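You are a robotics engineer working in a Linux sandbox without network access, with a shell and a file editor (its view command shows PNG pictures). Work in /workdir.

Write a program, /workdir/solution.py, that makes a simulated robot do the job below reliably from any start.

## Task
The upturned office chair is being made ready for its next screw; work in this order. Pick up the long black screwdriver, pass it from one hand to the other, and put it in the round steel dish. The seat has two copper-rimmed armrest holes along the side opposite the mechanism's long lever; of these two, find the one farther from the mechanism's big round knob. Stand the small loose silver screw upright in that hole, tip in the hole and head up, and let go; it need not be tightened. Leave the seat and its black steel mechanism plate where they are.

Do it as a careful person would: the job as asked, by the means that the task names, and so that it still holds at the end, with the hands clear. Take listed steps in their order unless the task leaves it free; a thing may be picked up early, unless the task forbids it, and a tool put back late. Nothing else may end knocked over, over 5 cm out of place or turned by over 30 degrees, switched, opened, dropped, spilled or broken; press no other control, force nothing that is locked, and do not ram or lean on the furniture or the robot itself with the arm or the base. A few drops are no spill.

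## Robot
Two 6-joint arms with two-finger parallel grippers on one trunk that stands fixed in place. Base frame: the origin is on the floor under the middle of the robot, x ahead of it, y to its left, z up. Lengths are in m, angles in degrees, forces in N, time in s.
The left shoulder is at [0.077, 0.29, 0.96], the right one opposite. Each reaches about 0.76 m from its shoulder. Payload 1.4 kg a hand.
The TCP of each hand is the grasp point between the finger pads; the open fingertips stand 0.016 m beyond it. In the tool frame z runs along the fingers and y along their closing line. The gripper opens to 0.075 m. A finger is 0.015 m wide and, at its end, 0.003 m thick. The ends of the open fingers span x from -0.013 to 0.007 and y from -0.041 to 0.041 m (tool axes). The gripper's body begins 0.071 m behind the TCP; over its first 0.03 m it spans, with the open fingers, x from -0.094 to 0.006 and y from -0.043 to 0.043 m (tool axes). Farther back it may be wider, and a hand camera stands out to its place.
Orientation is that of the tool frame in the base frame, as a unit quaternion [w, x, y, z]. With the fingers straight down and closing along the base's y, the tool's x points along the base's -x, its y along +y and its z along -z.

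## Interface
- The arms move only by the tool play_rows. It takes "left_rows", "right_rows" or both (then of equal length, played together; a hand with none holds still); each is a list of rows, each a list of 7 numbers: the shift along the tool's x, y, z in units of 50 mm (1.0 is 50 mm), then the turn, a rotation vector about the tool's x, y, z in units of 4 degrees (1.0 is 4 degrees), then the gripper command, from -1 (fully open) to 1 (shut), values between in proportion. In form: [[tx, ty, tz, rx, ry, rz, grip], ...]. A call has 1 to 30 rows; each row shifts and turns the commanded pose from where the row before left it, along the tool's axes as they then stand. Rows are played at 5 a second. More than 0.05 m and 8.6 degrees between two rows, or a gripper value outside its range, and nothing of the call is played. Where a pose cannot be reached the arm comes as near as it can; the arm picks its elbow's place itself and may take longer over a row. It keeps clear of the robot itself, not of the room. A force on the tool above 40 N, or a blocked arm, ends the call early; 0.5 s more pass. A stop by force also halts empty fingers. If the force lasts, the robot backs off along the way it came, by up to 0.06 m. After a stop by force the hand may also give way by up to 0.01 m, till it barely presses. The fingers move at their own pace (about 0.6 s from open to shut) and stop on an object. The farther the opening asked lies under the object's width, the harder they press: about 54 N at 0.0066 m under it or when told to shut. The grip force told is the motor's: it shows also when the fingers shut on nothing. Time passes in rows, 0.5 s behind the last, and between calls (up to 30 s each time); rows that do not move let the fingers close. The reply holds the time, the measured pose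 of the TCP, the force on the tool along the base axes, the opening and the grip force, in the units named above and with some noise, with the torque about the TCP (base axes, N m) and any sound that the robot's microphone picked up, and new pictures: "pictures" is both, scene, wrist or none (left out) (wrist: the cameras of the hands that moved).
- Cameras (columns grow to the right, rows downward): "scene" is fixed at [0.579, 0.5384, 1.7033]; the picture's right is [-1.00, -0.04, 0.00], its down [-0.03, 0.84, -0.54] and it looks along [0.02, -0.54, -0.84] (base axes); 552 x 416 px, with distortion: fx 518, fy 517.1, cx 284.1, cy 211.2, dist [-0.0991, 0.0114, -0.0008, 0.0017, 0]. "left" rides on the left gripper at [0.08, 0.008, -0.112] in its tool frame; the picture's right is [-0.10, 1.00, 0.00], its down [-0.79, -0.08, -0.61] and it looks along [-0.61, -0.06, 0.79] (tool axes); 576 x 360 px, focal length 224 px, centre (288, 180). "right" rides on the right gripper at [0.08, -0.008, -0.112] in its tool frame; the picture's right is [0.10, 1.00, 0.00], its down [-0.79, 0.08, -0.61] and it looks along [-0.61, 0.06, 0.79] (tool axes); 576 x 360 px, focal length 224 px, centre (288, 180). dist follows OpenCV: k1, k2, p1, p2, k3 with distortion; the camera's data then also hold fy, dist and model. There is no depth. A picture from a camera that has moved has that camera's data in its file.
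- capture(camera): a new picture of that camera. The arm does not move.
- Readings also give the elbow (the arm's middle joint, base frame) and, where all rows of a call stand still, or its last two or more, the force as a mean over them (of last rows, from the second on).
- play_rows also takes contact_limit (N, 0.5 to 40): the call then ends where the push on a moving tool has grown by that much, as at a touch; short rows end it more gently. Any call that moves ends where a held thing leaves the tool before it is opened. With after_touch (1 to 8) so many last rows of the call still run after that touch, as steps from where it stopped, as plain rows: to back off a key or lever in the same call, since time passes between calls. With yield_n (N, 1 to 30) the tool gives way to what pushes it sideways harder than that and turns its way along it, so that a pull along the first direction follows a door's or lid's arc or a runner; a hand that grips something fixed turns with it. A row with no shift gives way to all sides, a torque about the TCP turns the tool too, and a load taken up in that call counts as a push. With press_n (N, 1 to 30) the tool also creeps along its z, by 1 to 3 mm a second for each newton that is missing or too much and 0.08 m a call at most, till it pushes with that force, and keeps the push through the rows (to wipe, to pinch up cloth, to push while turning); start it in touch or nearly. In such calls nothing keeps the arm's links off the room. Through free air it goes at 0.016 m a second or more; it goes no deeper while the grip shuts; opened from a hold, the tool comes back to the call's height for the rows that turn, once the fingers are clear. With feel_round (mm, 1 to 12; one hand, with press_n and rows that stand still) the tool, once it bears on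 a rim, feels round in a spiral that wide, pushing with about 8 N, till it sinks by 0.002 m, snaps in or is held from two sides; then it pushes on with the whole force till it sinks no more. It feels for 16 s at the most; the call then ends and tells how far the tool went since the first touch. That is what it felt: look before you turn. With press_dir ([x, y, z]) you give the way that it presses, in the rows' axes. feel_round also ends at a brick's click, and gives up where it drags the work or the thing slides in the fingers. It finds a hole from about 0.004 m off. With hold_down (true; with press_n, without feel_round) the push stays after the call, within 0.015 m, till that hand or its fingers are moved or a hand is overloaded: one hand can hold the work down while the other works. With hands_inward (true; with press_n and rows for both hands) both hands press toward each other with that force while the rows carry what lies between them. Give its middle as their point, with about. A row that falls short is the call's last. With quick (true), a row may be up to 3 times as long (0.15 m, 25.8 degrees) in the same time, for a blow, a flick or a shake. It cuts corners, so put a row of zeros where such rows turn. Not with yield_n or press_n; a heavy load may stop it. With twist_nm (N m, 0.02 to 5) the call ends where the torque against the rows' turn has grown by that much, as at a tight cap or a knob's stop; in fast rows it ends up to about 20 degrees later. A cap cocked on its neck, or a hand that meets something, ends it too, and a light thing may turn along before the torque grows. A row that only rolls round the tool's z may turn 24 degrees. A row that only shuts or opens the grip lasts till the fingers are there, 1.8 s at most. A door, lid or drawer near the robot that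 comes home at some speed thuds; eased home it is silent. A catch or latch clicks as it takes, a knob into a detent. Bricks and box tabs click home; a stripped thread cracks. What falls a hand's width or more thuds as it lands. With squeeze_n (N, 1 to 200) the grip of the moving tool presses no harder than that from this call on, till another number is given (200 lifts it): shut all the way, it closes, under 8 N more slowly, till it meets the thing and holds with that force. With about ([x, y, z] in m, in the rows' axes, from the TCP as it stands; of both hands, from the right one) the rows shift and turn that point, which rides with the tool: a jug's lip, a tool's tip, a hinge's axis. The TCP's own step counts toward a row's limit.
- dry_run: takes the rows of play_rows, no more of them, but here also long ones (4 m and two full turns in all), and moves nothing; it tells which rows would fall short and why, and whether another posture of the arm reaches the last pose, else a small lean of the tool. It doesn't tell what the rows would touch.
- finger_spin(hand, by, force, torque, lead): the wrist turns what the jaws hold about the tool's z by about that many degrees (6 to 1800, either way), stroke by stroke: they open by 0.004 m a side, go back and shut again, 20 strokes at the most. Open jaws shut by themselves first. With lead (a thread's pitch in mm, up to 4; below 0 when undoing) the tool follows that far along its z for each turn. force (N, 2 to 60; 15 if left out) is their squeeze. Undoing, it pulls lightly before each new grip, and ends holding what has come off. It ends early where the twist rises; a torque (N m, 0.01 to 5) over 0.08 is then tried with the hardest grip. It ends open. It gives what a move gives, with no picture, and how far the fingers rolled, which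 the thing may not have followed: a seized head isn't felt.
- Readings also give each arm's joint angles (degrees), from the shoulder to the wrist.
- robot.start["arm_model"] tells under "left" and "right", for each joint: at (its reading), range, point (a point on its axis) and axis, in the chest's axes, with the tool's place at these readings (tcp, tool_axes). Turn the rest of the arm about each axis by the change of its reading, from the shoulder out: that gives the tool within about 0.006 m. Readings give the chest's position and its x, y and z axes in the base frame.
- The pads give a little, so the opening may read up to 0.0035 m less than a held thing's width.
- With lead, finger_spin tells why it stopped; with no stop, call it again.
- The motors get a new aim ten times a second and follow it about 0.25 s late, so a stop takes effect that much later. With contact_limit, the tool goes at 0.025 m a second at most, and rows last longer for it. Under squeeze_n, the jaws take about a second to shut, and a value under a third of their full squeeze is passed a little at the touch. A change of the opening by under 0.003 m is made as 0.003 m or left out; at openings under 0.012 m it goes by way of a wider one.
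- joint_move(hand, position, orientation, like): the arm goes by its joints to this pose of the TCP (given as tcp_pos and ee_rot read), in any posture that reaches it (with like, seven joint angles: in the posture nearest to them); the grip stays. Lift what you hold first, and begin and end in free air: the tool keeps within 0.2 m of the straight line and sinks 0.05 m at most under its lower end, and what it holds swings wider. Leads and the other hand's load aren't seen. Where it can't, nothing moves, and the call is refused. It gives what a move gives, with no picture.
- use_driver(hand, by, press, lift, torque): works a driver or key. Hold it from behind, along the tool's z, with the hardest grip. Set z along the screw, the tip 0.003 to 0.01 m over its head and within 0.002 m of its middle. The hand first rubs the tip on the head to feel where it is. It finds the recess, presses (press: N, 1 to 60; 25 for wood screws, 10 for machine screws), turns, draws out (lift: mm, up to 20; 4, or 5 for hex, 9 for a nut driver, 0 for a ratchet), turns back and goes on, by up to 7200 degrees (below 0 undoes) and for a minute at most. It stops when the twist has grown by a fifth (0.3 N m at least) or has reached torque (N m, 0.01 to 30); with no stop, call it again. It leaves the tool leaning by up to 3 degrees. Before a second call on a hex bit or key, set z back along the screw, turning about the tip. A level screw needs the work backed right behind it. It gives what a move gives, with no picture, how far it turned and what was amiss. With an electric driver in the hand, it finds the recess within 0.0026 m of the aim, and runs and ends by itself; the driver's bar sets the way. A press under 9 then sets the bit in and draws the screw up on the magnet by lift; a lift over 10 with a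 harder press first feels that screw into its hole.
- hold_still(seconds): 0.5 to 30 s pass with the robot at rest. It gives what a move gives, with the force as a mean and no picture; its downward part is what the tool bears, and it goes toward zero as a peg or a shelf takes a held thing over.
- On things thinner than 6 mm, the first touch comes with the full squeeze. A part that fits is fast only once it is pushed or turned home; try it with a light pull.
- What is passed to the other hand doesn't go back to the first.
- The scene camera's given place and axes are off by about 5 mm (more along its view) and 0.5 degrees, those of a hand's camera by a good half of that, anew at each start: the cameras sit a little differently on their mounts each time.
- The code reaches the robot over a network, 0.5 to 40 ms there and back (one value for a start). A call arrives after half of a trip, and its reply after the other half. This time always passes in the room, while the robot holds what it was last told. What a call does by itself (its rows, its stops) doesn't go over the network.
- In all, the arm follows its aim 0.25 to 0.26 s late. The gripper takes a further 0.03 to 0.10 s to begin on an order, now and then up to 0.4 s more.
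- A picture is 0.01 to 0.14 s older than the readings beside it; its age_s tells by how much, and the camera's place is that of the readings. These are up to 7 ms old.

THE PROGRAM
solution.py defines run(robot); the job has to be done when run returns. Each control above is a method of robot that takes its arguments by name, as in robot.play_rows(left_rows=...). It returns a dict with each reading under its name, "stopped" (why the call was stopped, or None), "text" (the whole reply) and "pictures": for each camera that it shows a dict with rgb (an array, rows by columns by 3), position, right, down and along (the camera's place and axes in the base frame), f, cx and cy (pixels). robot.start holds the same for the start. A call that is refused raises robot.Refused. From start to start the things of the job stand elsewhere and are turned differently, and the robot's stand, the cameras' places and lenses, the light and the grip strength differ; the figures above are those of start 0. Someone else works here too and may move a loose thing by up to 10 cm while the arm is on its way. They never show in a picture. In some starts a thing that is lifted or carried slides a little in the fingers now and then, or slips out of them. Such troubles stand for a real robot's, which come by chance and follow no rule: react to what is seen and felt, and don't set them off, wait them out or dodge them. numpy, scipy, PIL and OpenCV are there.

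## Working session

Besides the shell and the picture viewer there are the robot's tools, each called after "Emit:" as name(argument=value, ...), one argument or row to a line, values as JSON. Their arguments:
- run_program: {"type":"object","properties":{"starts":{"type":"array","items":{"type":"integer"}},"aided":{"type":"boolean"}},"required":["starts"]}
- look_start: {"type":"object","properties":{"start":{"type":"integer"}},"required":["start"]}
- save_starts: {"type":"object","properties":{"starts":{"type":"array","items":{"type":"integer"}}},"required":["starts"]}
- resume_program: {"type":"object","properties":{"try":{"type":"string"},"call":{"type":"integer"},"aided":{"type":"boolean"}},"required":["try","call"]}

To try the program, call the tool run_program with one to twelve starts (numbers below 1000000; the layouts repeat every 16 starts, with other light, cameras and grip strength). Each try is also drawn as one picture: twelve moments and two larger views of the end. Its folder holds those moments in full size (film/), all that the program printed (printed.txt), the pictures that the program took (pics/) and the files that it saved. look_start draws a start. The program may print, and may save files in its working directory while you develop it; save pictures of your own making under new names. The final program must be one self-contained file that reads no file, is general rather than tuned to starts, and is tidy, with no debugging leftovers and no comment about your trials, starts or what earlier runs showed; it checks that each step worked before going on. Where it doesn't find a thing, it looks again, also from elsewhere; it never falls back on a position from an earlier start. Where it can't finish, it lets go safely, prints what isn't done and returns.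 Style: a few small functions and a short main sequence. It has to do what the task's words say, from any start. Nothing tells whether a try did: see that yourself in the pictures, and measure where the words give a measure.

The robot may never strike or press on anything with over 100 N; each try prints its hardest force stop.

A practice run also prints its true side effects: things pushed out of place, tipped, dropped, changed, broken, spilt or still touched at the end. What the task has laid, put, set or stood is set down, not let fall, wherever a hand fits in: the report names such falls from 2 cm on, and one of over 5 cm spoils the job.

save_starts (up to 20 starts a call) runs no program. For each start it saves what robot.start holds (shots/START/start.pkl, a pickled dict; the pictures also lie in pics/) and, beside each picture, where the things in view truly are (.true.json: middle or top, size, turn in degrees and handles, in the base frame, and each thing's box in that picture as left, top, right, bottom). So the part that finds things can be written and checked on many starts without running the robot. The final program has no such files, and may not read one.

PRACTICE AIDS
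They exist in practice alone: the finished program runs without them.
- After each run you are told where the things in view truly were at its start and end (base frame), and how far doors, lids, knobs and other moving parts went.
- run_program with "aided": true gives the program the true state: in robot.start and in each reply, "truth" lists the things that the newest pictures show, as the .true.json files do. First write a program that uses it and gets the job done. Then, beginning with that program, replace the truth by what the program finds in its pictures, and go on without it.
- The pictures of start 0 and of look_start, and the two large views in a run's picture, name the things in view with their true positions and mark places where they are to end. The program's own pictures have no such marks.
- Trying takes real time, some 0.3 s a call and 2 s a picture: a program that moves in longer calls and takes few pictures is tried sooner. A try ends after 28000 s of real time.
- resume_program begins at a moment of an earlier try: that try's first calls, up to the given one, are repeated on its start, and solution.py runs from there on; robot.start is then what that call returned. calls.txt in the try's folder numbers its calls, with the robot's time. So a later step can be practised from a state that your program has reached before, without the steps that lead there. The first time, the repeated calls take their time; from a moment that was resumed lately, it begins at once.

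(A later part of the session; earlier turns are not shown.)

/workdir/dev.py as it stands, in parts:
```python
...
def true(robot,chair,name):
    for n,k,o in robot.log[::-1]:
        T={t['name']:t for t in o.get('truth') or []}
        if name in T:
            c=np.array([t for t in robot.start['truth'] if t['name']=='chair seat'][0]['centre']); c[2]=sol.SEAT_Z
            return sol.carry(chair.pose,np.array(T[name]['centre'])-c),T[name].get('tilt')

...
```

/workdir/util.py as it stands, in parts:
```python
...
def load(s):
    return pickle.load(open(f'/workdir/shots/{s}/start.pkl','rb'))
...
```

```bash
cd /workdir && cat src/f_look.py src/g_driver.py dev.py solution.py build.py
```

```text
# ---------------------------------------------------------------- looking with the hands

def note(*words):  # DEV
    print(*words)  # DEV
# DEV
# DEV
def check(name, place):  # DEV
    return ''  # DEV
# DEV
# DEV
def rest_pose(arm, outward=25 * DEG):
    side = np.sign(arm.linkage.points[0, 1])
    return hand_pose([0.42, side * 0.44, 0.93], side * outward, 70 * DEG)


def align_camera(arm):
    """Find how the camera sits on the hand, from the open fingertips against the wall."""
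    fingers = [(FINGER + Y * OPEN / 2) * [1, side, 1] for side in (-1, 1)]
    for outward in DEG * np.array([25, 5, 50]):
        arm.travel(rest_pose(arm, outward))
        view = View(arm.picture(), np.zeros(3), arm.mount)
        for reach in 18, 4:
            found = [match(view, [finger], reach, 0.85, -1, finger[finger[:, 2] > 0]) for finger in fingers]
            if not all(found):
                break
            slope = view.pixel_jacobian(np.array([finger[0] for finger in fingers]))[..., 3:]
            step = np.linalg.lstsq(slope.reshape(4, 3), np.ravel([f[0][1] for f in found]), rcond=None)[0]
            view.correct(view.twist + np.r_[0, 0, 0, step])
        else:
            arm.mount = shift(view.twist[3:]) @ arm.mount
            print(arm.side, "mount", view.twist[3:] / MM, [round(float(f[0][0]), 2) for f in found])  # DEV
            return
    raise Failed(f"the {arm.side} camera does not see its own fingertips")


def watch(arm, place, distance=0.21, heading=None, steep=42 * DEG):
    """Look at a place, as nearly as can be from this distance, heading and steepness."""
    heading = arm.bearing(place) if heading is None else heading
    options = grid(span(60 * DEG, 10 * DEG), span(20 * DEG, 5 * DEG), span(0.06, 0.02))
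    sight = along([-0.26, 0, 0.966], distance + options[:, 2]) + origin(arm.mount)
    poses = hand_pose(place, heading + options[:, 0], 75 * DEG - steep + options[:, 1]) @ shift(-sight)
    low = np.maximum(0.05 - arm.room.distance(carry(poses, UP * 0.016)), 0)
    cost = (np.c_[options, low] ** 2 / np.array([50 * DEG, 20 * DEG, 0.08, 0.015]) ** 2).sum(1)
    arm.travel(poses[np.argmin(cost - 2 * arm.ease(poses))])
    return arm.look()


# ---------------------------------------------------------------- the screwdriver

HANDLE_GRIP, SHAFT_GRIP = 0.047, 0.152  # where the two hands hold it, from the butt
DRIVER_BALLS = MM * np.array([[15, 0, 0, 15], [45, 0, 0, 15], [75, 0, 0, 13], [100, 0, 0, 10],
                              [130, 0, 0, 4], [158, 0, 0, 4], [183, 0, 0, 4]])


def grip_on_driver(station, lean, depth):
    """A tool pose in the screwdriver's frame: from above, the camera toward the tip, the fingers
    leaning toward the butt and reaching so far past the axis."""
    return hand_pose(X * station, np.pi, lean) @ shift(along(UP, depth - 0.016) + X * 0.002)


def lowest_fingertip(poses, opening):
    finger = FINGER + Y * opening / 2
    return carry(poses, np.r_[finger, finger * [1, -1, 1]])[..., 2].min(-1)


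def backed(pose, distance):
    """The pose drawn back along the fingers."""
    return pose @ shift(along(UP, -distance))


def locate_dish(room):
    """The dish, by its rim in the scene picture."""
    places = carry(room.chair.pose, grid(span(0.25, 0.005), span(0.6, 0.005), [BENCH_Z - SEAT_Z]))
    return find_standing(dish_fit, [room.look()], places[room.beside_seat(places)])


def locate_driver(arm):
    """The screwdriver on the seat: first in the scene picture, then from the hand, also from elsewhere."""
    room = arm.room
    for others in [], [[-0.15, 0, 0]], [[-0.12, 0.17, 0]], [[-0.12, -0.17, 0]]:
        views = [watch(arm, carry(room.chair.pose, place), 0.26) for place in others] + [room.look()]
        driver, fit = find_lying(driver_fit, views, glints(views, SEAT_Z + 0.006, room.on_seat), -5.3 * DEG, 0.145)
        if fit > 0.4:
            views = [watch(arm, carry(driver, X * 0.09), 0.2, steep=50 * DEG)]
            places = glints(views, SEAT_Z + 0.006, lambda p: norm(p - carry(driver, X * 0.145), axis=1) < 0.06)
            driver, fit = find_lying(driver_fit, views, places, -5.3 * DEG, 0.145)
            note("driver %.2f" % fit, check("black screwdriver", carry(driver, X * 0.093)))  # DEV
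            if fit > 0.65:
                return driver
    raise Failed("the screwdriver was not found")


def plan_pick(arm, driver):
    """The most upright grip round the handle that the arm reaches, its fingertips just off the seat."""
    spin, lean = grid(span(45 * DEG, 2.5 * DEG), span(40 * DEG, 5 * DEG)).T
    poses = driver @ turn(along(X, spin)) @ grip_on_driver(HANDLE_GRIP, lean, 0.011)
    floor = carry(driver, X * HANDLE_GRIP)[2] - HANDLE_RADIUS + 0.0015
    poses = backed(poses, np.maximum((floor - lowest_fingertip(poses, 2 * HANDLE_RADIUS)) / -poses[:, 2, 2], 0))
    merit = np.minimum(arm.ease(poses), arm.ease(shift(UP * 0.04) @ poses))
    merit -= (spin / (35 * DEG)) ** 2 + (lean / (60 * DEG)) ** 2
    note("pick spin %.0f lean %.0f merit %.2f" % (spin[merit.argmax()] / DEG, lean[merit.argmax()] / DEG, merit.max()))  # DEV
    return inv(driver) @ poses[merit.argmax()]


def take_hold(arm, pose, balls):
    """Note where in the hand a turned part is: on the middle line, its y along the closing line."""
    held = inv(arm.pose()) @ pose
    spin = np.arctan2(held[1, 2], held[1, 1]) + np.pi * (held[0, 0] > 0 and balls is DRIVER_BALLS)
    arm.held = held @ turn(X * spin)
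    arm.load = np.c_[carry(arm.held, balls[:, :3]), balls[:, 3]]


def let_go(arm, opening):
    arm.held, arm.load = None, np.zeros((0, 4))
    arm.grip(opening)


def pick_driver(arm):
    """Take the screwdriver by its handle and lift it. False if it has moved or was missed."""
    driver = locate_driver(arm)
    grip, arm.opening = plan_pick(arm, driver), 0.046
    floor = carry(driver, X * HANDLE_GRIP)[2] - HANDLE_RADIUS + 0.001
    arm.travel(backed(driver @ grip, 0.06))
    for distance in 0.025, 0.0, None:
        driver, fit = refit(driver_fit, [arm.look()], driver, shift(carry(driver, X * 0.09)), [4, 4, 0, 0, 0, 2])
        note("refit %.2f" % fit, check("black screwdriver", carry(driver, X * 0.093)))  # DEV
        if fit < 0.45:
            arm.move(backed(arm.pose(), 0.04))
            return False
        if distance is not None:
            goal = backed(driver @ grip, distance)
            arm.settle(shift(UP * max(floor - lowest_fingertip(goal, arm.opening), 0)) @ goal, (2, 2, 2), 5)
    arm.opening = 0
    arm.move(driver @ grip, squeeze_n=200)
    arm.grip(0)
    take_hold(arm, driver, DRIVER_BALLS)
    note("gripped", arm.width, origin(inv(arm.held)) / MM)  # DEV
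    if 0.022 < arm.width < 0.034:
        arm.move(shift(UP * 0.05) @ arm.pose())
    if 0.022 < arm.width < 0.034:
        return True
    let_go(arm, 0.05)
    arm.move(backed(arm.pose(), 0.04))
    return False


def resting_in_dish(dish, heading):
    """The screwdriver's pose with its handle on the dish's floor and its shaft over the rim."""
    return axis_frame(dish + UP * 0.0155 - 0.052 * level(heading), direction(heading, np.array(13.3 * DEG)))


def plan_laying(arm, dish, grips):
    """The screwdriver's heading in the dish and the merit of each of these grips for laying it there."""
    turns = span(50 * DEG, 5 * DEG)
    poses = resting_in_dish(dish, arm.bearing(dish) + np.pi + turns)[:, None] @ grips
    merit = np.minimum(arm.ease(poses, ["dish"]), arm.ease(shift(UP * 0.05) @ poses)) - turns[:, None] ** 2 / 3
    return arm.bearing(dish) + np.pi + turns[merit.max(1).argmax()], merit.max(0)


def plan_handover(giver, taker, grip):
    """The giver's pose, low over the seat, and the taker's grip on the screwdriver there."""
    def poses(g):
        driver = axis_frame(g[..., :3], direction(g[..., 3], g[..., 4])) @ shift(-0.06 * X)
        return driver @ turn(along(X, g[..., 5])) @ inv(giver.held), driver @ turn(along(X, g[..., 6])) @ grip

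    def merit(g):
        giving, taking = poses(g)
        ease = giver.ease(giving, other_q=taker.q) + taker.ease(taking, other_q=giver.solve(giving)[0])
        local = carry(inv(giver.room.chair.pose), g[:, :3])
        outside = np.maximum(np.abs(local[:, :2]) - [0.15, 0.17], 0).max(1)
        return (ease - (outside / 0.06) ** 2 - ((local[:, 2] - 0.06) / 0.04) ** 2
                - (g[:, 4] / (25 * DEG)) ** 2 - (g[:, 6] / (60 * DEG)) ** 2)

    spread = np.r_[0.07, 0.1, 0.02, DEG * np.array([30, 10, 35, 15])]
    middle = np.r_[carry(giver.room.chair.pose, [-0.18, 0.15, 0.07]), DEG * np.array([130, 0, -40, 0])]
    best = search(merit, middle + spread * np.random.default_rng(0).normal(size=(1200, 7)), spread / 3, 40)[0]
    note("handover", carry(inv(giver.room.chair.pose), best[:3]).round(3).tolist(), (best[3:] / DEG).round(), merit(best[None]))  # DEV
    giving, taking = poses(best)
    return giving, inv(giving @ giver.held) @ taking


def hand_over(giver, taker, dish):
    """Pass the screwdriver on, to a grip on its shaft from which it can be laid in the dish."""
    leans = np.arange(45, 72, 2) * DEG
    grips = grip_on_driver(SHAFT_GRIP, leans, 0.005)
    merit = plan_laying(taker, dish, grips)[1] - ((leans - 52 * DEG) / (30 * DEG)) ** 2
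    giving, grip = plan_handover(giver, taker, grips[merit.argmax()])
    giver.travel(giving)
    giver.settle(giving, (4, 4, 4), 3)
    taker.opening = 0.036
    side_view = giver.look()
    driver, fit = refit(driver_fit, [side_view], giver.pose() @ giver.held, giver.pose(), [6, 1, 3, 0, 4, 2])
    note("in giver %.2f" % fit, side_view.marks_seen, check("black screwdriver", carry(driver, X * 0.093)))  # DEV
    take_hold(giver, driver, DRIVER_BALLS)
    taker.travel(backed(driver @ grip, 0.06))
    for distance in 0.02, 0:
        view = taker.look()
        driver, fit = refit(driver_fit, [view], driver, driver @ shift(X * 0.1), [2, 3, 3, 0, 1.5, 1.5])
        note("for taker %.2f" % fit, view.marks_seen, check("black screwdriver", carry(driver, X * 0.093)))  # DEV
        taker.settle(backed(driver @ grip, distance), (1.5, 1.5, 1.5), 6)
    taker.grip(0, squeeze_n=200)
    taker.grip(0)
    note("taker width", taker.width, origin(inv(driver) @ taker.pose()) / MM)  # DEV
    if not 0.002 < taker.width < 0.009:
        let_go(taker, 0.036)
        taker.move(backed(taker.pose(), 0.06))
        return False
    take_hold(taker, driver, DRIVER_BALLS)
    let_go(giver, 0.06)
    giver.move(backed(giver.pose(), 0.06))
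    giver.travel(rest_pose(giver))
    return True


def lay_in_dish(arm):
    room = arm.room
    dish, fit = locate_dish(room)
    note("dish %.2f" % fit, check("screw dish", origin(dish) + UP * 0.022))  # DEV
    heading = plan_laying(arm, origin(dish), inv(arm.held)[None])[0]
    arm.travel(shift(UP * 0.055) @ resting_in_dish(origin(dish), heading) @ inv(arm.held))
    view = arm.look()
    dish, fit = refit(dish_fit, [view], dish, shift(origin(dish)), [5, 5, 2, 0, 0, 0])
    note("dish %.2f" % fit, view.marks_seen, check("screw dish", origin(dish) + UP * 0.022))  # DEV
    note("held", check("black screwdriver", carry(arm.pose() @ arm.held, X * 0.093)))  # DEV
    goal = resting_in_dish(origin(dish), heading) @ inv(arm.held)
    arm.settle(shift(UP * 0.015) @ goal, (2, 2, 3), 4)
    arm.settle(goal, (3, 3, 1.5), 3)
    arm.look()
    note("down", (origin(arm.pose()) - origin(goal)) / MM, check("black screwdriver", carry(arm.pose() @ arm.held, X * 0.093)))  # DEV
    let_go(arm, 0.03)
    arm.move(backed(arm.pose(), 0.05))
    arm.look()
    note("laid", check("black screwdriver", carry(resting_in_dish(origin(dish), heading), X * 0.093)))  # DEV

import pickle, numpy as np
np.set_printoptions(precision=1,suppress=True,linewidth=220)
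class Rec:
    """logging proxy"""
    def __init__(s,robot): s._r=robot; s.start=robot.start; s.Refused=robot.Refused; s.log=[('start',{},robot.start)]; s.notes=[]; s.views=[]
    def __getattr__(s,n):
        f=getattr(s._r,n)
        def call(**k):
            o=f(**k); s.log.append((n,k,o)); s.last=o
            if o.get('stopped'): print('STOP call',len(s.log)-1,n,o['stopped'])
            return o
        return call
    def save(s): pickle.dump((s.log,s.notes),open('log.pkl','wb'))
import sol
def true(robot,chair,name):
    for n,k,o in robot.log[::-1]:
        T={t['name']:t for t in o.get('truth') or []}
        if name in T:
            c=np.array([t for t in robot.start['truth'] if t['name']=='chair seat'][0]['centre']); c[2]=sol.SEAT_Z
            return sol.carry(chair.pose,np.array(T[name]['centre'])-c),T[name].get('tilt')

def hook(robot,room):
    def check(name,place):
        for n,k,o in robot.log[::-1]:
            if o.get('pictures'):
                T={t['name']:t for t in o.get('truth') or []}
                if name not in T: return '(no truth)'
                c=np.array([t for t in robot.start['truth'] if t['name']=='chair seat'][0]['centre']); c[2]=sol.SEAT_Z
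                return 'err %s tilt %s'%((place-sol.carry(room.chair.pose,np.array(T[name]['centre'])-c))*1000,T[name].get('tilt'))
    sol.check=check
    sol.note=lambda *w: print('[%d]'%(len(robot.log)-1),*w)
    import cv2,os
    os.makedirs('fits',exist_ok=True)
    def edges(view,pose,samples):
        s,radius,way=samples.T[...,None]; axis=pose[:3,0]; middle=sol.origin(pose)+s*axis; sight=middle-view.pos
        side=sol.unit(np.cross(axis,sight)); normal=np.cross(sol.unit(sight),side)*np.cos(way)+side*np.sin(way)
        return view.project(middle+radius*sol.unit(normal-(normal*axis).sum(-1,keepdims=True)*axis))
    count=[0]
    def draw(fit,views,pose,prior=None):
        if pose is None: return
        S={'driver_fit':np.r_[sol.HANDLE,sol.SHAFT],'dish_fit':sol.DISH_RIM}.get(fit.__name__,sol.SCREW)
        for v in views:
            e=edges(v,pose,S); h,w=v.gray.shape; ec=np.clip(e,0,[w,h]); c=(ec.min(0)+ec.max(0))/2; half=int(max(np.ptp(ec,axis=0).max()/2+12,28))
            k=340/(2*half+1); im=cv2.resize(cv2.getRectSubPix((255*(v.rgb/255)**0.65).astype(np.uint8),(2*half+1,)*2,tuple(map(float,c))),(340,340),interpolation=cv2.INTER_CUBIC)
            for P,col in ([(edges(v,prior,S),(0,120,255))] if prior is not None else [])+[(e,(255,0,0))]:
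                for p in P: cv2.circle(im,tuple(np.int32(np.clip((p-c+half+.5)*k,-999,999))),1 if col[0]==0 else 2,col,-1)
            if hasattr(v,'side'): im=im[::-1,::-1].copy()
            cv2.putText(im,'%d %s %.2f'%(len(robot.log)-1,getattr(v,'side','scene'),fit(v,pose[None])[0]),(3,14),0,0.5,(255,255,0))
            cv2.imwrite('fits/%02d.png'%count[0],im[:,:,::-1]); count[0]+=1
    def wrap(name):
        f=getattr(sol,name)
        def g(fit,views,*a,**k):
            r=f(fit,views,*a,**k); draw(fit,views,r[0],a[0] if name=='refit' else None); return r
        setattr(sol,name,g)
    for n in ('refit','find_lying','find_standing'): wrap(n)
import sys; sys.path.insert(0,'/workdir')
import dev
from sol import *
def run(robot):
    robot=dev.Rec(robot)
    try: main(robot)
    finally: robot.save()
def main(robot):
    room=Room(robot); dev.hook(robot,room)
    L,R=Arm(robot,'left',room),Arm(robot,'right',room); L.other,R.other=R,L
    align_camera(R); align_camera(L)
    dish=origin(locate_dish(room)[0]); room.add('dish',dish+np.r_[ring(0.07),ring(0.07,0.043)])
    watch(L,room.chair.target_hole(),0.26); L.travel(rest_pose(L))
    for _ in range(2):
        if pick_driver(R): break
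    else: return
    if hand_over(R,L,dish): lay_in_dish(L)
import glob,re,sys
s=''.join(open(f).read() for f in sorted(glob.glob('/workdir/src/*.py')))
open('/workdir/sol.py','w').write(s)
if 'final' in sys.argv:
    open('/workdir/solution.py','w').write(''.join(l for l in s.splitlines(True) if '# DEV' not in l))
```

```bash
cd /workdir && ls runs/012_start13 runs/012_start13/fits runs/010_start2 && cat runs/012_start13/printed.txt && python3 fits.py 012 0 && cat fits.py crop.py views.py; ls shots/0 shots/0/*; python3 -c "
import json;print(json.dumps(json.load(open([f for f in __import__('glob').glob('shots/0/pics/*scene.true.json')][0])))[:3000])"
```

```text
runs/010_start2:
calls.txt
film
film.png
log.pkl
pics
printed.txt
solution.py

runs/012_start13:
calls.txt
film
film.png
fits
log.pkl
pics
printed.txt
solution.py

runs/012_start13/fits:
00.png
01.png
02.png
03.png
04.png
05.png
06.png
07.png
08.png
09.png
10.png
right mount [-4.9  0.5 -0. ] [0.97, 0.94]
left mount [-7.8  1.6  3.3] [0.98, 0.96]
[11] driver 0.76 err [-2.   0.3 -0.2] tilt 5
[11] pick spin -38 lean 0 merit -1.15
[13] refit 0.66 err [-1.   0.3 -0.2] tilt 5
[16] refit 0.55 err [-0.8 -0.8 -0.2] tilt 5
[20] refit 0.53 err [-0.4 -1.1 -0.2] tilt 5
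[22] gripped 0.0319 [49.4 -1.9 14.9]
[23] handover [-0.148, 0.137, 0.06] [114.   0. -52.  -0.] [-0.6]
[27] in giver 0.50 9 err [-3.1 -1.1  1.4] tilt 10
[29] for taker 0.96 12 err [-1.3  0.7 -1. ] tilt 10
[32] for taker 0.99 11 err [ 1.2  2.  -0. ] tilt 10
[38] taker width 0.005 [161.3   0.6   1. ]
[42] dish 0.83 err [1.2 2.3 0. ] tilt 1
[44] dish 0.87 3 err [ 5.2 -3.4 -3.7] tilt 1
[44] held err [-1.1  0.4  0.8] tilt 16
[50] down [ 7.5 -0.6  3.6] err [-1.9 -0.3 -1.1] tilt 15
[53] laid err [-9.1 -2.5 -6.8] tilt 8
11
import sys,cv2,numpy as np,glob
# fits.py runprefix first last
F=sorted(glob.glob(f'runs/{sys.argv[1]}/fits/*.png') or glob.glob(f'runs/{sys.argv[1]}*/fits/*.png'),key=lambda f:int(f.split('/')[-1][:-4]))
print(len(F)); F=F[int(sys.argv[2]):int(sys.argv[3]) if len(sys.argv)>3 else None]
ims=[cv2.imread(f) for f in F]; cols=min(5,len(ims))
while len(ims)%cols: ims.append(np.zeros_like(ims[0]))
cv2.imwrite('viz/m.png',np.vstack([np.hstack(ims[i:i+cols]) for i in range(0,len(ims),cols)]))
import sys,cv2,numpy as np,glob
# crop.py run cols scale half  name:cx:cy ...   (rotated by 180 deg so that up is up)
run,cols,sc,hf=sys.argv[1],int(sys.argv[2]),float(sys.argv[3]),int(sys.argv[4]);ims=[]
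for a in sys.argv[5:]:
    n,*c=a.split(':'); cx,cy=map(int,c) if c else (288,140)
    im=cv2.imread(glob.glob(f'runs/{run}*/pics/{n}*.png')[0]);im=(255*(im/255.)**0.7).astype(np.uint8)
    im=cv2.getRectSubPix(im,(2*hf+1,2*hf+1),(cx,cy))[::-1,::-1]
    im=cv2.resize(im,None,fx=sc,fy=sc,interpolation=cv2.INTER_CUBIC); cv2.putText(im,n,(3,16),0,0.55,(0,255,255),1);ims.append(im)
while len(ims)%cols: ims.append(np.zeros_like(ims[0]))
cv2.imwrite('viz/m.png',np.vstack([np.hstack(ims[i:i+cols]) for i in range(0,len(ims),cols)]))
import pickle
from sol import *
np.set_printoptions(precision=2,suppress=True,linewidth=200)
def old(run):
    L=pickle.load(open(f'runs/{run}/log.pkl','rb'))
    class r: start=L[0]['o']
    chair,tw=find_chair(r.start['pictures']['scene']); room=Room(chair); A={h:Arm(r,h,room) for h in ('left','right')}
    V=[]
    for i,e in enumerate(L[1:]):
        o=e['o']; h=e['h']
        if h in o.get('pictures',{}):
            A[h].read(o); v=A[h].look(o['pictures'][h]); v.side=h; V.append(v)
    T={t['name']:t for e in L for t in e['o'].get('truth',[])}
    c=np.array(T['chair seat']['centre']); c[2]=SEAT_Z
    rel={k:carry(chair.pose,np.array(t['centre'])-c) for k,t in T.items()}
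    return chair,V,rel
def show(v,gamma=0.6): return (255*(v.rgb/255)**gamma).astype(np.uint8)
def rectify(v,c,u,w,us,ws,gamma=0.6):
    P=c+along(u,us)[None]+along(w,ws)[:,None]; uv=v.project(P).astype(np.float32)
    return cv2.remap(show(v,gamma),uv[...,0],uv[...,1],cv2.INTER_CUBIC)
def new(run):
    import glob
    log,notes=pickle.load(open(glob.glob(f'runs/{run}*/log.pkl')[0],'rb'))
    class r: start=log[0][2]
    chair,tw=find_chair(r.start['pictures']['scene']); room=Room(chair); A={h:Arm(r,h,room) for h in ('left','right')}
    V=[];c=np.array([t for t in r.start.get('truth') or [dict(name='chair seat',centre=origin(chair.pose))] if t['name']=='chair seat'][0]['centre']); c[2]=SEAT_Z
    done=set()
    for i,(n,k,o) in enumerate(log[1:],1):
        for h,a in A.items():
            if h+'_ee_rot' in o: a.read(o)
            if h in (o.get('pictures') or {}) and h+'_ee_rot' in o:
                if h not in done:
                    done.add(h); a.travel=lambda g:None; a.picture=lambda:o['pictures'][h]; align_camera(a); continue
                v=a.look(o['pictures'][h]); v.side=h; v.call=i; v.hand=a.pose(); v.width=a.width
                v.rel={t['name']:carry(chair.pose,np.array(t['centre'])-c) for t in o.get('truth') or []}; V.append(v)
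    return chair,V,A,log
shots/0/start.pkl

shots/0:
pics
start.pkl

shots/0/pics:
000_left.json
000_left.png
000_left.true.json
000_right.json
000_right.png
000_right.true.json
000_scene.json
000_scene.png
000_scene.true.json
{"time_s": 0.0, "things": [{"name": "black screwdriver", "centre": [0.651, -0.13, 0.831], "size": [0.186, 0.03, 0.03], "yaw": -84.0, "tilt": 5, "foot_top_z": [0.808, 0.855], "box": [254, 131, 268, 207]}, {"name": "screw dish", "centre": [0.641, 0.18, 0.772], "size": [0.15, 0.146, 0.042], "yaw": 173.0, "tilt": 1, "foot_top_z": [0.749, 0.794], "box": [218, 276, 299, 352]}, {"name": "loose screw", "centre": [0.676, 0.017, 0.83], "size": [0.013, 0.013, 0.021], "yaw": -132.0, "tilt": 0, "foot_top_z": [0.82, 0.841], "box": [242, 222, 248, 231]}, {"name": "chair seat", "centre": [0.793, -0.18, 0.788], "size": [0.516, 0.459, 0.076], "yaw": -90.0, "tilt": 0, "foot_top_z": [0.75, 0.826], "box": [87, 71, 305, 266]}, {"name": "chair mechanism", "centre": [0.786, -0.169, 0.84], "size": [0.239, 0.178, 0.039], "yaw": -90.0, "tilt": 0, "foot_top_z": [0.82, 0.859], "box": [153, 114, 247, 202]}, {"name": "castor socket", "centre": [0.438, -0.116, 1.229], "moves": "turns", "axis": [0.0, 0.0, 1.0], "pivot": [0.438, -0.116, 1.24], "now": -0.0, "shut_open": [0.0, 360.0], "box": [391, 7, 405, 15]}]}
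```

View /workdir/viz/m.png

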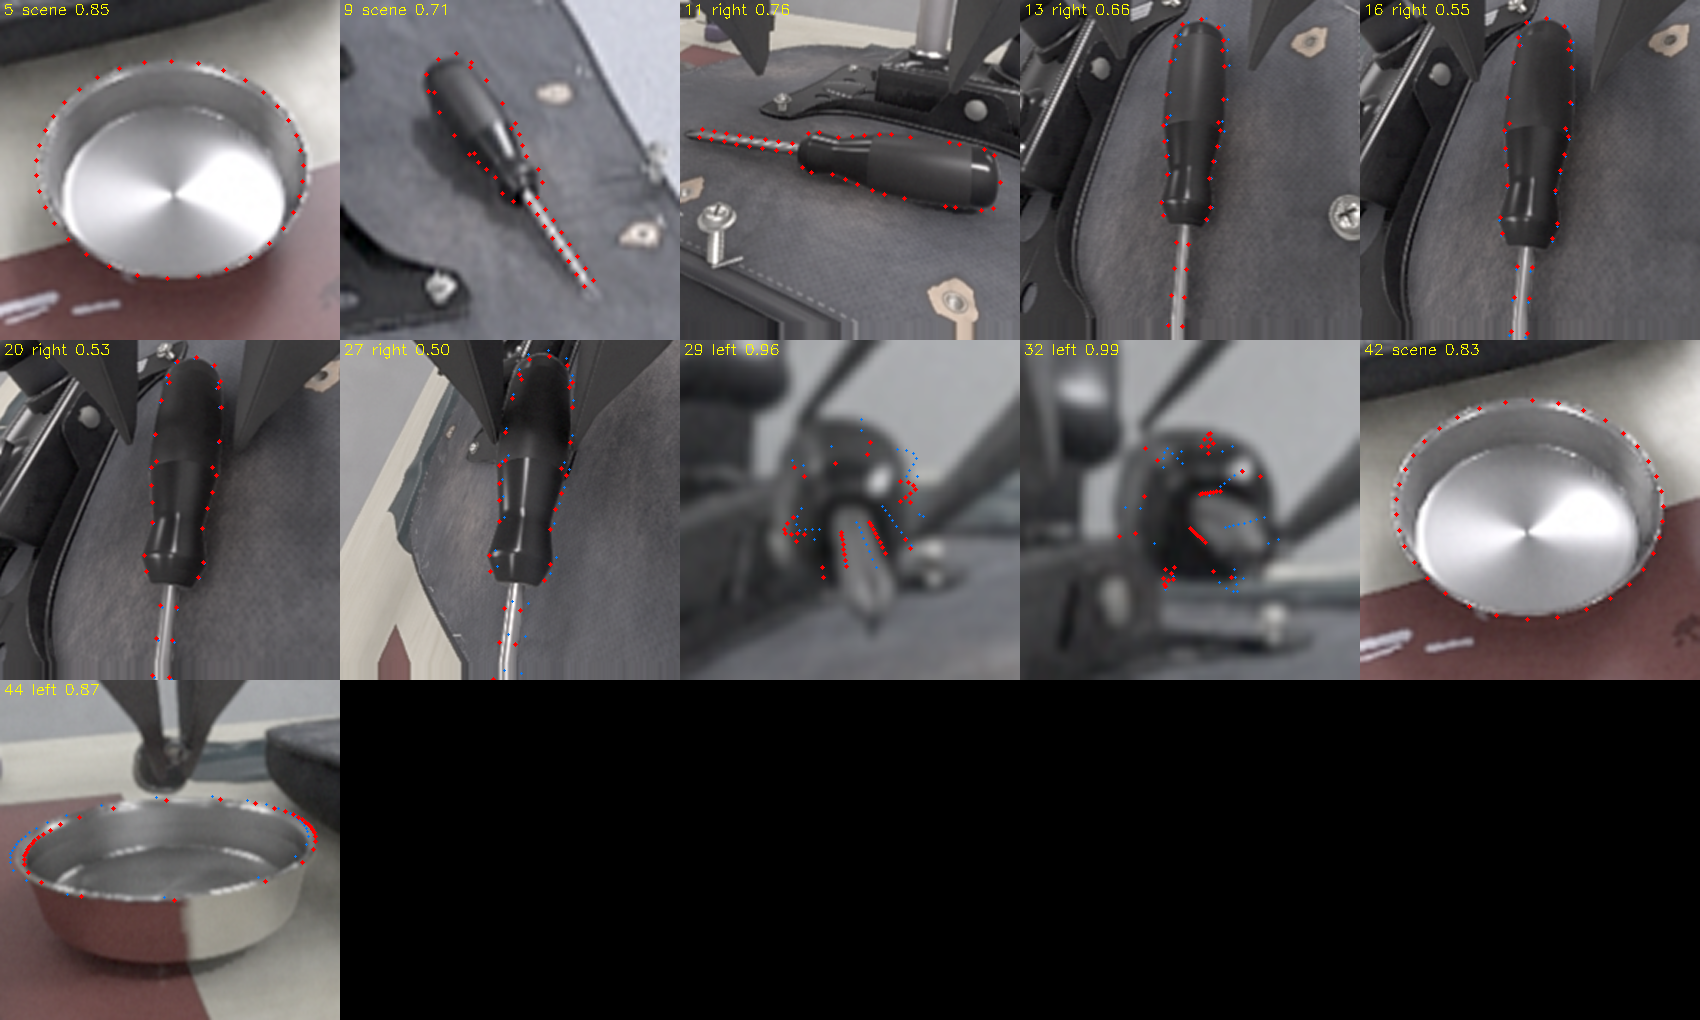

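```bash
cd /workdir && cat runs/009_start2/solution.py | head -70; echo ------; cat runs/010_start2/solution.py; echo -----; cut -c1-170 runs/010_start2/printed.txt | head -60
```

```text
import sys; sys.path.insert(0,'/workdir')
from sol import *
from dev import Rec,true
def run(robot):
    robot=Rec(robot)
    try: main(robot)
    finally: robot.save()
def main(robot):
    chair,tw=find_chair(robot.start['pictures']['scene']); room=Room(chair)
    L,R=Arm(robot,'left',room),Arm(robot,'right',room); L.other,R.other=R,L
    align_camera(R); align_camera(L)
    hole=chair.target_hole()
    tr=lambda:true(robot,chair,'loose screw')
    tip=tr()[0]*[1,1,0]+UP*SEAT_Z
    vl=watch(L,tip); L.travel(rest_pose(L))
    a=R
    vr=watch(a,tip); print('marks',vl.marks_seen,vr.marks_seen)
    p,f=find_screw([vl,vr],lambda q:norm(q[:,:2]-tip[:2],axis=1)<0.02); print('screw',(p-tip)/MM,f)
    tip=p
    G=MM*np.array([-1,0,9])
    tilts=np.arange(25,62,1)*DEG
    pose=lambda t,tilt: hand_pose(t+UP*FLANGE_AT,a.bearing(t),tilt)@shift(-G)
    e=np.minimum(a.ease(pose(tip,tilts)),a.ease(pose(hole,tilts))); tilt=tilts[np.argmax(e-tilts*0.5)]; print('tilt',tilt/DEG,e.max())
    g=pose(tip,tilt)
    a.opening=0.035
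    a.travel(shift(UP*0.04)@g); v=a.look()
    a.settle(shift(UP*0.016)@g,(1.5,1.5,3)); v=a.look()
    n=len(robot.log); ok=a.settle(g); v=a.look(); print('settle',ok,len(robot.log)-n,(origin(a.pose())-origin(g))/MM,v.marks_seen)
    p,f=search(lambda q:screw_fit([v],q,UP),tip[None],0.0015*a.pose()[:3,1]*[1,1,0]*0+[0.001,0.001,0]); print('close look',(p-tip)/MM,f)
    ok=a.settle(g); print('settle',ok,(origin(a.pose())-origin(g))/MM)
    held=carry(inv(a.pose()),tip); print('held',held/MM)
    o=a.grip(0,squeeze_n=25); o=a.grip(0,pictures='wrist'); print('width',a.width,o[a.side+'_grasp_force'],(tr()[0]-tip)/MM,tr()[1])
    held[1]=0
    a.move(shift(UP*0.03)@g); v=a.look(); print('lifted',(tr()[0]-carry(a.pose(),held))/MM,tr()[1])
    gh=hand_pose(hole,a.bearing(hole),tilt)@shift(-held)
    a.move(shift(UP*0.025)@gh); v=a.look(); print('over',(tr()[0]-carry(a.pose(),held))/MM,tr()[1],v.marks_seen)
    vl=watch(L,hole,0.19,a.bearing(hole)-80*DEG,25*DEG)
    a.settle(shift(UP*0.008)@gh); v=a.look(); print('over',(tr()[0]-carry(a.pose(),held))/MM,tr()[1],v.marks_seen)
    ok=a.settle(shift(UP*0.004)@gh,(0.5,0.5,1.5)); v=a.look(); L.look(); print('over',ok,(carry(a.pose(),held)-hole)/MM,(tr()[0]-hole)/MM,tr()[1],v.marks_seen)
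    down=(a.aim[:3,:3].T@-UP).tolist()
    o=a.play([a.aim_q]*5,press_n=6,feel_round=4,press_dir=down,pictures='wrist'); L.look()
    print(o['text'][:600]); print('after',(carry(a.pose(),held)-hole)/MM,(tr()[0]-hole)/MM,tr()[1])
    a.aim,a.aim_q=a.reading,a.q
    a.grip(0.03); L.look(); print('open',(carry(a.pose(),held)-hole)/MM,(tr()[0]-hole)/MM,tr()[1])
    a.move(shift(UP*0.04)@a.pose()); L.look(); print('end',(tr()[0]-hole)/MM,tr()[1])
------
import sys; sys.path.insert(0,'/workdir')
from sol import *
from dev import Rec,true
def run(robot):
    robot=Rec(robot)
    try: main(robot)
    finally: robot.save()
def main(robot):
    chair,tw=find_chair(robot.start['pictures']['scene']); room=Room(chair)
    L,R=Arm(robot,'left',room),Arm(robot,'right',room); L.other,R.other=R,L
    align_camera(R); align_camera(L)
    hole=chair.target_hole()
    tr=lambda:true(robot,chair,'loose screw')
    tip=tr()[0]*[1,1,0]+UP*SEAT_Z
    vl=watch(L,tip); L.travel(rest_pose(L))
    a=R
    vr=watch(a,tip); print('marks',vl.marks_seen,vr.marks_seen)
    p,f=find_screw([vl,vr],lambda q:norm(q[:,:2]-tip[:2],axis=1)<0.02); print('screw',(p-tip)/MM,f)
    tip=p
    G=MM*np.array([-1,0,9])
    tilts=np.arange(25,62,1)*DEG
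    pose=lambda t,tilt: hand_pose(t+UP*FLANGE_AT,a.bearing(t),tilt)@shift(-G)
    e=np.minimum(a.ease(pose(tip,tilts)),a.ease(pose(hole,tilts))); tilt=tilts[np.argmax(e-tilts*0.5)]; print('tilt',tilt/DEG,e.max())
    g=pose(tip,tilt)
    a.opening=0.035
    a.travel(shift(UP*0.04)@g); v=a.look()
    a.settle(shift(UP*0.016)@g,(1.5,1.5,3)); v=a.look()
    n=len(robot.log); ok=a.settle(g); v=a.look(); print('settle',ok,len(robot.log)-n,(origin(a.pose())-origin(g))/MM,v.marks_seen)
    p,f=search(lambda q:screw_fit([v],q,UP),tip[None],0.0015*a.pose()[:3,1]*[1,1,0]*0+[0.001,0.001,0]); print('close look',(p-tip)/MM,f)
    ok=a.settle(g); print('settle',ok,(origin(a.pose())-origin(g))/MM)
    held=carry(inv(a.pose()),tip); print('held',held/MM)
    o=a.grip(0,squeeze_n=10); o=a.grip(0,squeeze_n=200,pictures='wrist'); print('width',a.width,o[a.side+'_grasp_force'],(tr()[0]-tip)/MM,tr()[1])
    held[1]=0
    a.move(shift(UP*0.03)@g); v=a.look(); print('lifted',(tr()[0]-carry(a.pose(),held))/MM,tr()[1])
    gh=hand_pose(hole,a.bearing(hole),tilt)@shift(-held)
    a.move(shift(UP*0.025)@gh); v=a.look(); print('over',(tr()[0]-carry(a.pose(),held))/MM,tr()[1],v.marks_seen)
    vl=watch(L,hole,0.19,a.bearing(hole)-80*DEG,25*DEG)
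    H=[]
    for z in (0.012,0.008):
        a.settle(shift(UP*z)@gh); v=a.look(); H.append(carry(inv(a.pose()),tr()[0]-UP*0.0103))
    print('held',held/MM,np.array(H)/MM); held=np.mean(H,0); gh=hand_pose(hole,a.bearing(hole),tilt)@shift(-held)
    F=rot(UP*a.bearing(hole))
    at=lambda:((carry(a.pose(),held)-hole)@F/MM).round(1).tolist()
    for off in [(0,0),(-1,0),(0,1),(0,-1),(1,0),(-2.5,0),(0,2),(0,-2),(2,0),(-4,0)]:
        g=shift(F@np.r_[off,0]*MM)@gh
        a.sweep([a.solve(shift(UP*0.018)@g,a.aim_q)[0]])
        a.settle(shift(UP*0.003)@g,(0.4,0.4,1.5)); out=[at()]; t0=a.pose()
        for k in range(6):
            a.sweep([a.solve(shift(-UP*0.002)@a.pose(a.aim_q),a.aim_q)[0]]); out.append(at())
        L.look(); print(off,out,'rot',rotvec(a.pose()@inv(t0))@F/DEG,'Fz',robot.last[a.side+'_ft_force'][2],'true',(tr()[0]-hole)@F/MM,tr()[1])
        a.move(shift(UP*0.01)@a.pose())
-----
right mount [-1.5  0.6 -4.8] [0.97, 0.96]
left mount [-0.9 -0.1 -1.3] [0.99, 0.96]
marks 12 5
screw [ 0.7 -1.4  0. ] 0.97077274
tilt 46.0 -0.007881527444961539
settle True 3 [-0.9  0.   1.3] 5
close look [-2.3 -0.4  0. ] 0.7234454
settle True [-0.5 -0.2  1.4]
held [11.6 -0.1 21.9]
width 0.0117 50.8 [-0.7  0.4 10. ] 1
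lifted [-2.3  0.1 10.9] 2
over [-2.   0.  10.8] 2 7
held [11.6  0.  21.9] [[12.9  0.6 19.5]
 [13.2  0.7 20. ]]
(0, 0) [[-0.5, -0.4, 1.4], [-0.3, -0.4, 1.6], [0.2, -0.1, 1.3], [0.6, 0.2, -0.0], [1.6, 0.1, -0.4], [2.2, -0.2, -0.6], [4.1, 0.1, -0.6]] rot [ 0.  -1.3 -0. ] Fz 2.7 true 
(-1, 0) [[-0.7, -0.2, 3.3], [-1.0, -0.1, 1.7], [-0.5, -0.1, 0.0], [-0.3, 0.5, -1.9], [-0.3, 0.8, -3.5], [-0.6, 0.5, -5.4], [-0.5, 0.7, -5.5]] rot [ 0.1 -0.1  0. ] Fz 3.5 
(0, 1) [[0.2, 1.3, 2.2], [0.7, 1.5, 1.9], [0.8, 1.4, 0.6], [1.3, 1.3, -0.5], [2.4, 1.6, -0.5], [3.6, 1.5, -0.5], [5.3, 1.3, -0.4]] rot [-0.  -1.4 -0. ] Fz 4.2 true [ 5.4 
(0, -1) [[-0.7, -0.9, 1.2], [-0.4, -0.8, 1.1], [-0.5, -1.0, -0.2], [0.4, -1.1, -0.4], [2.1, -1.7, -0.7], [3.4, -0.3, -0.7], [4.7, -0.9, -0.8]] rot [-0.  -1.4 -0. ] Fz 3.6
(1, 0) [[0.6, 0.2, 2.3], [0.2, -0.1, 0.3], [0.9, -0.3, 0.1], [2.5, 0.1, -0.5], [3.6, -0.1, -0.6], [4.6, 0.3, -0.7], [6.4, 0.5, -0.6]] rot [-0.  -1.1  0.1] Fz 2.9 true [ 7
(-2.5, 0) [[-2.7, 0.0, 3.5], [-2.4, -0.1, 3.3], [-2.6, 0.2, 2.6], [-1.5, 0.2, 2.0], [-1.0, 0.1, 0.3], [-0.8, 0.5, -2.3], [-1.1, 1.1, -4.4]] rot [ 0.2 -0.5  0.1] Fz 1.4 tr
(0, 2) [[0.0, 2.4, 4.0], [0.7, 2.1, 4.3], [1.5, 2.6, 3.0], [1.2, 2.1, 1.7], [1.5, 2.2, -0.3], [2.7, 2.4, -0.5], [3.9, 2.9, -0.2]] rot [ 0.1 -1.1  0.1] Fz 3.3 true [ 4.6  
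(0, -2) [[-0.4, -2.4, 2.8], [-0.4, -2.3, 0.9], [-0.2, -1.8, -0.3], [1.4, -2.0, -0.2], [2.6, -2.2, -0.3], [3.8, -1.7, -0.4], [5.0, -1.9, -0.8]] rot [ 0.1 -1.1  0.1] Fz 3.0
(2, 0) [[2.0, 0.1, 3.2], [2.5, -0.6, 3.1], [2.1, -0.5, 2.1], [3.2, -0.5, 0.6], [4.0, -0.3, -0.2], [4.7, -0.5, -0.5], [6.0, -0.2, -0.3]] rot [ 0.  -1.1 -0. ] Fz 3.8 true [
(-4, 0) [[-4.5, -0.0, 3.3], [-4.1, 0.1, 3.1], [-3.3, 0.2, 3.5], [-2.8, 0.1, 3.6], [-1.8, 0.6, 3.3], [-1.5, 0.6, 1.5], [-1.4, 1.0, -0.1]] rot [ 0.  -0.9  0.1] Fz 1.6 true 
```

```bash
cd /workdir && ls runs/010_start2/pics | grep png | head -30 | tr '\n' ' '; python3 - <<'E'
import cv2,glob,numpy as np
F=sorted(glob.glob('runs/010_start2/pics/*.png'))
R=[f for f in F if 'right' in f][-8:]; L=[f for f in F if 'left' in f][-4:]
ims=[]
for f in R+L:
    im=cv2.imread(f);im=(255*(im/255.)**0.7).astype(np.uint8)
    c=(288,150) if 'right' in f else (288,90)
    im=cv2.getRectSubPix(im,(101,101) if 'right' in f else (141,141),c)[::-1,::-1]
    im=cv2.resize(im,(400,400),interpolation=cv2.INTER_CUBIC); cv2.putText(im,f.split('/')[-1],(3,16),0,0.55,(0,255,255),1);ims.append(im)
cv2.imwrite('viz/m.png',np.vstack([np.hstack(ims[i:i+4]) for i in range(0,12,4)]))
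E
```

```text
000_left.png 000_right.png 000_scene.png 003_right.png 006_left.png 009_left.png 013_right.png 016_right.png 018_right.png 022_right.png 026_right.png 028_right.png 031_right.png 034_left.png 038_right.png 041_right.png 060_left.png 077_left.png 097_left.png 117_left.png 136_left.png 152_left.png 168_left.png 186_left.png 204_left.png 218_left.png 
```

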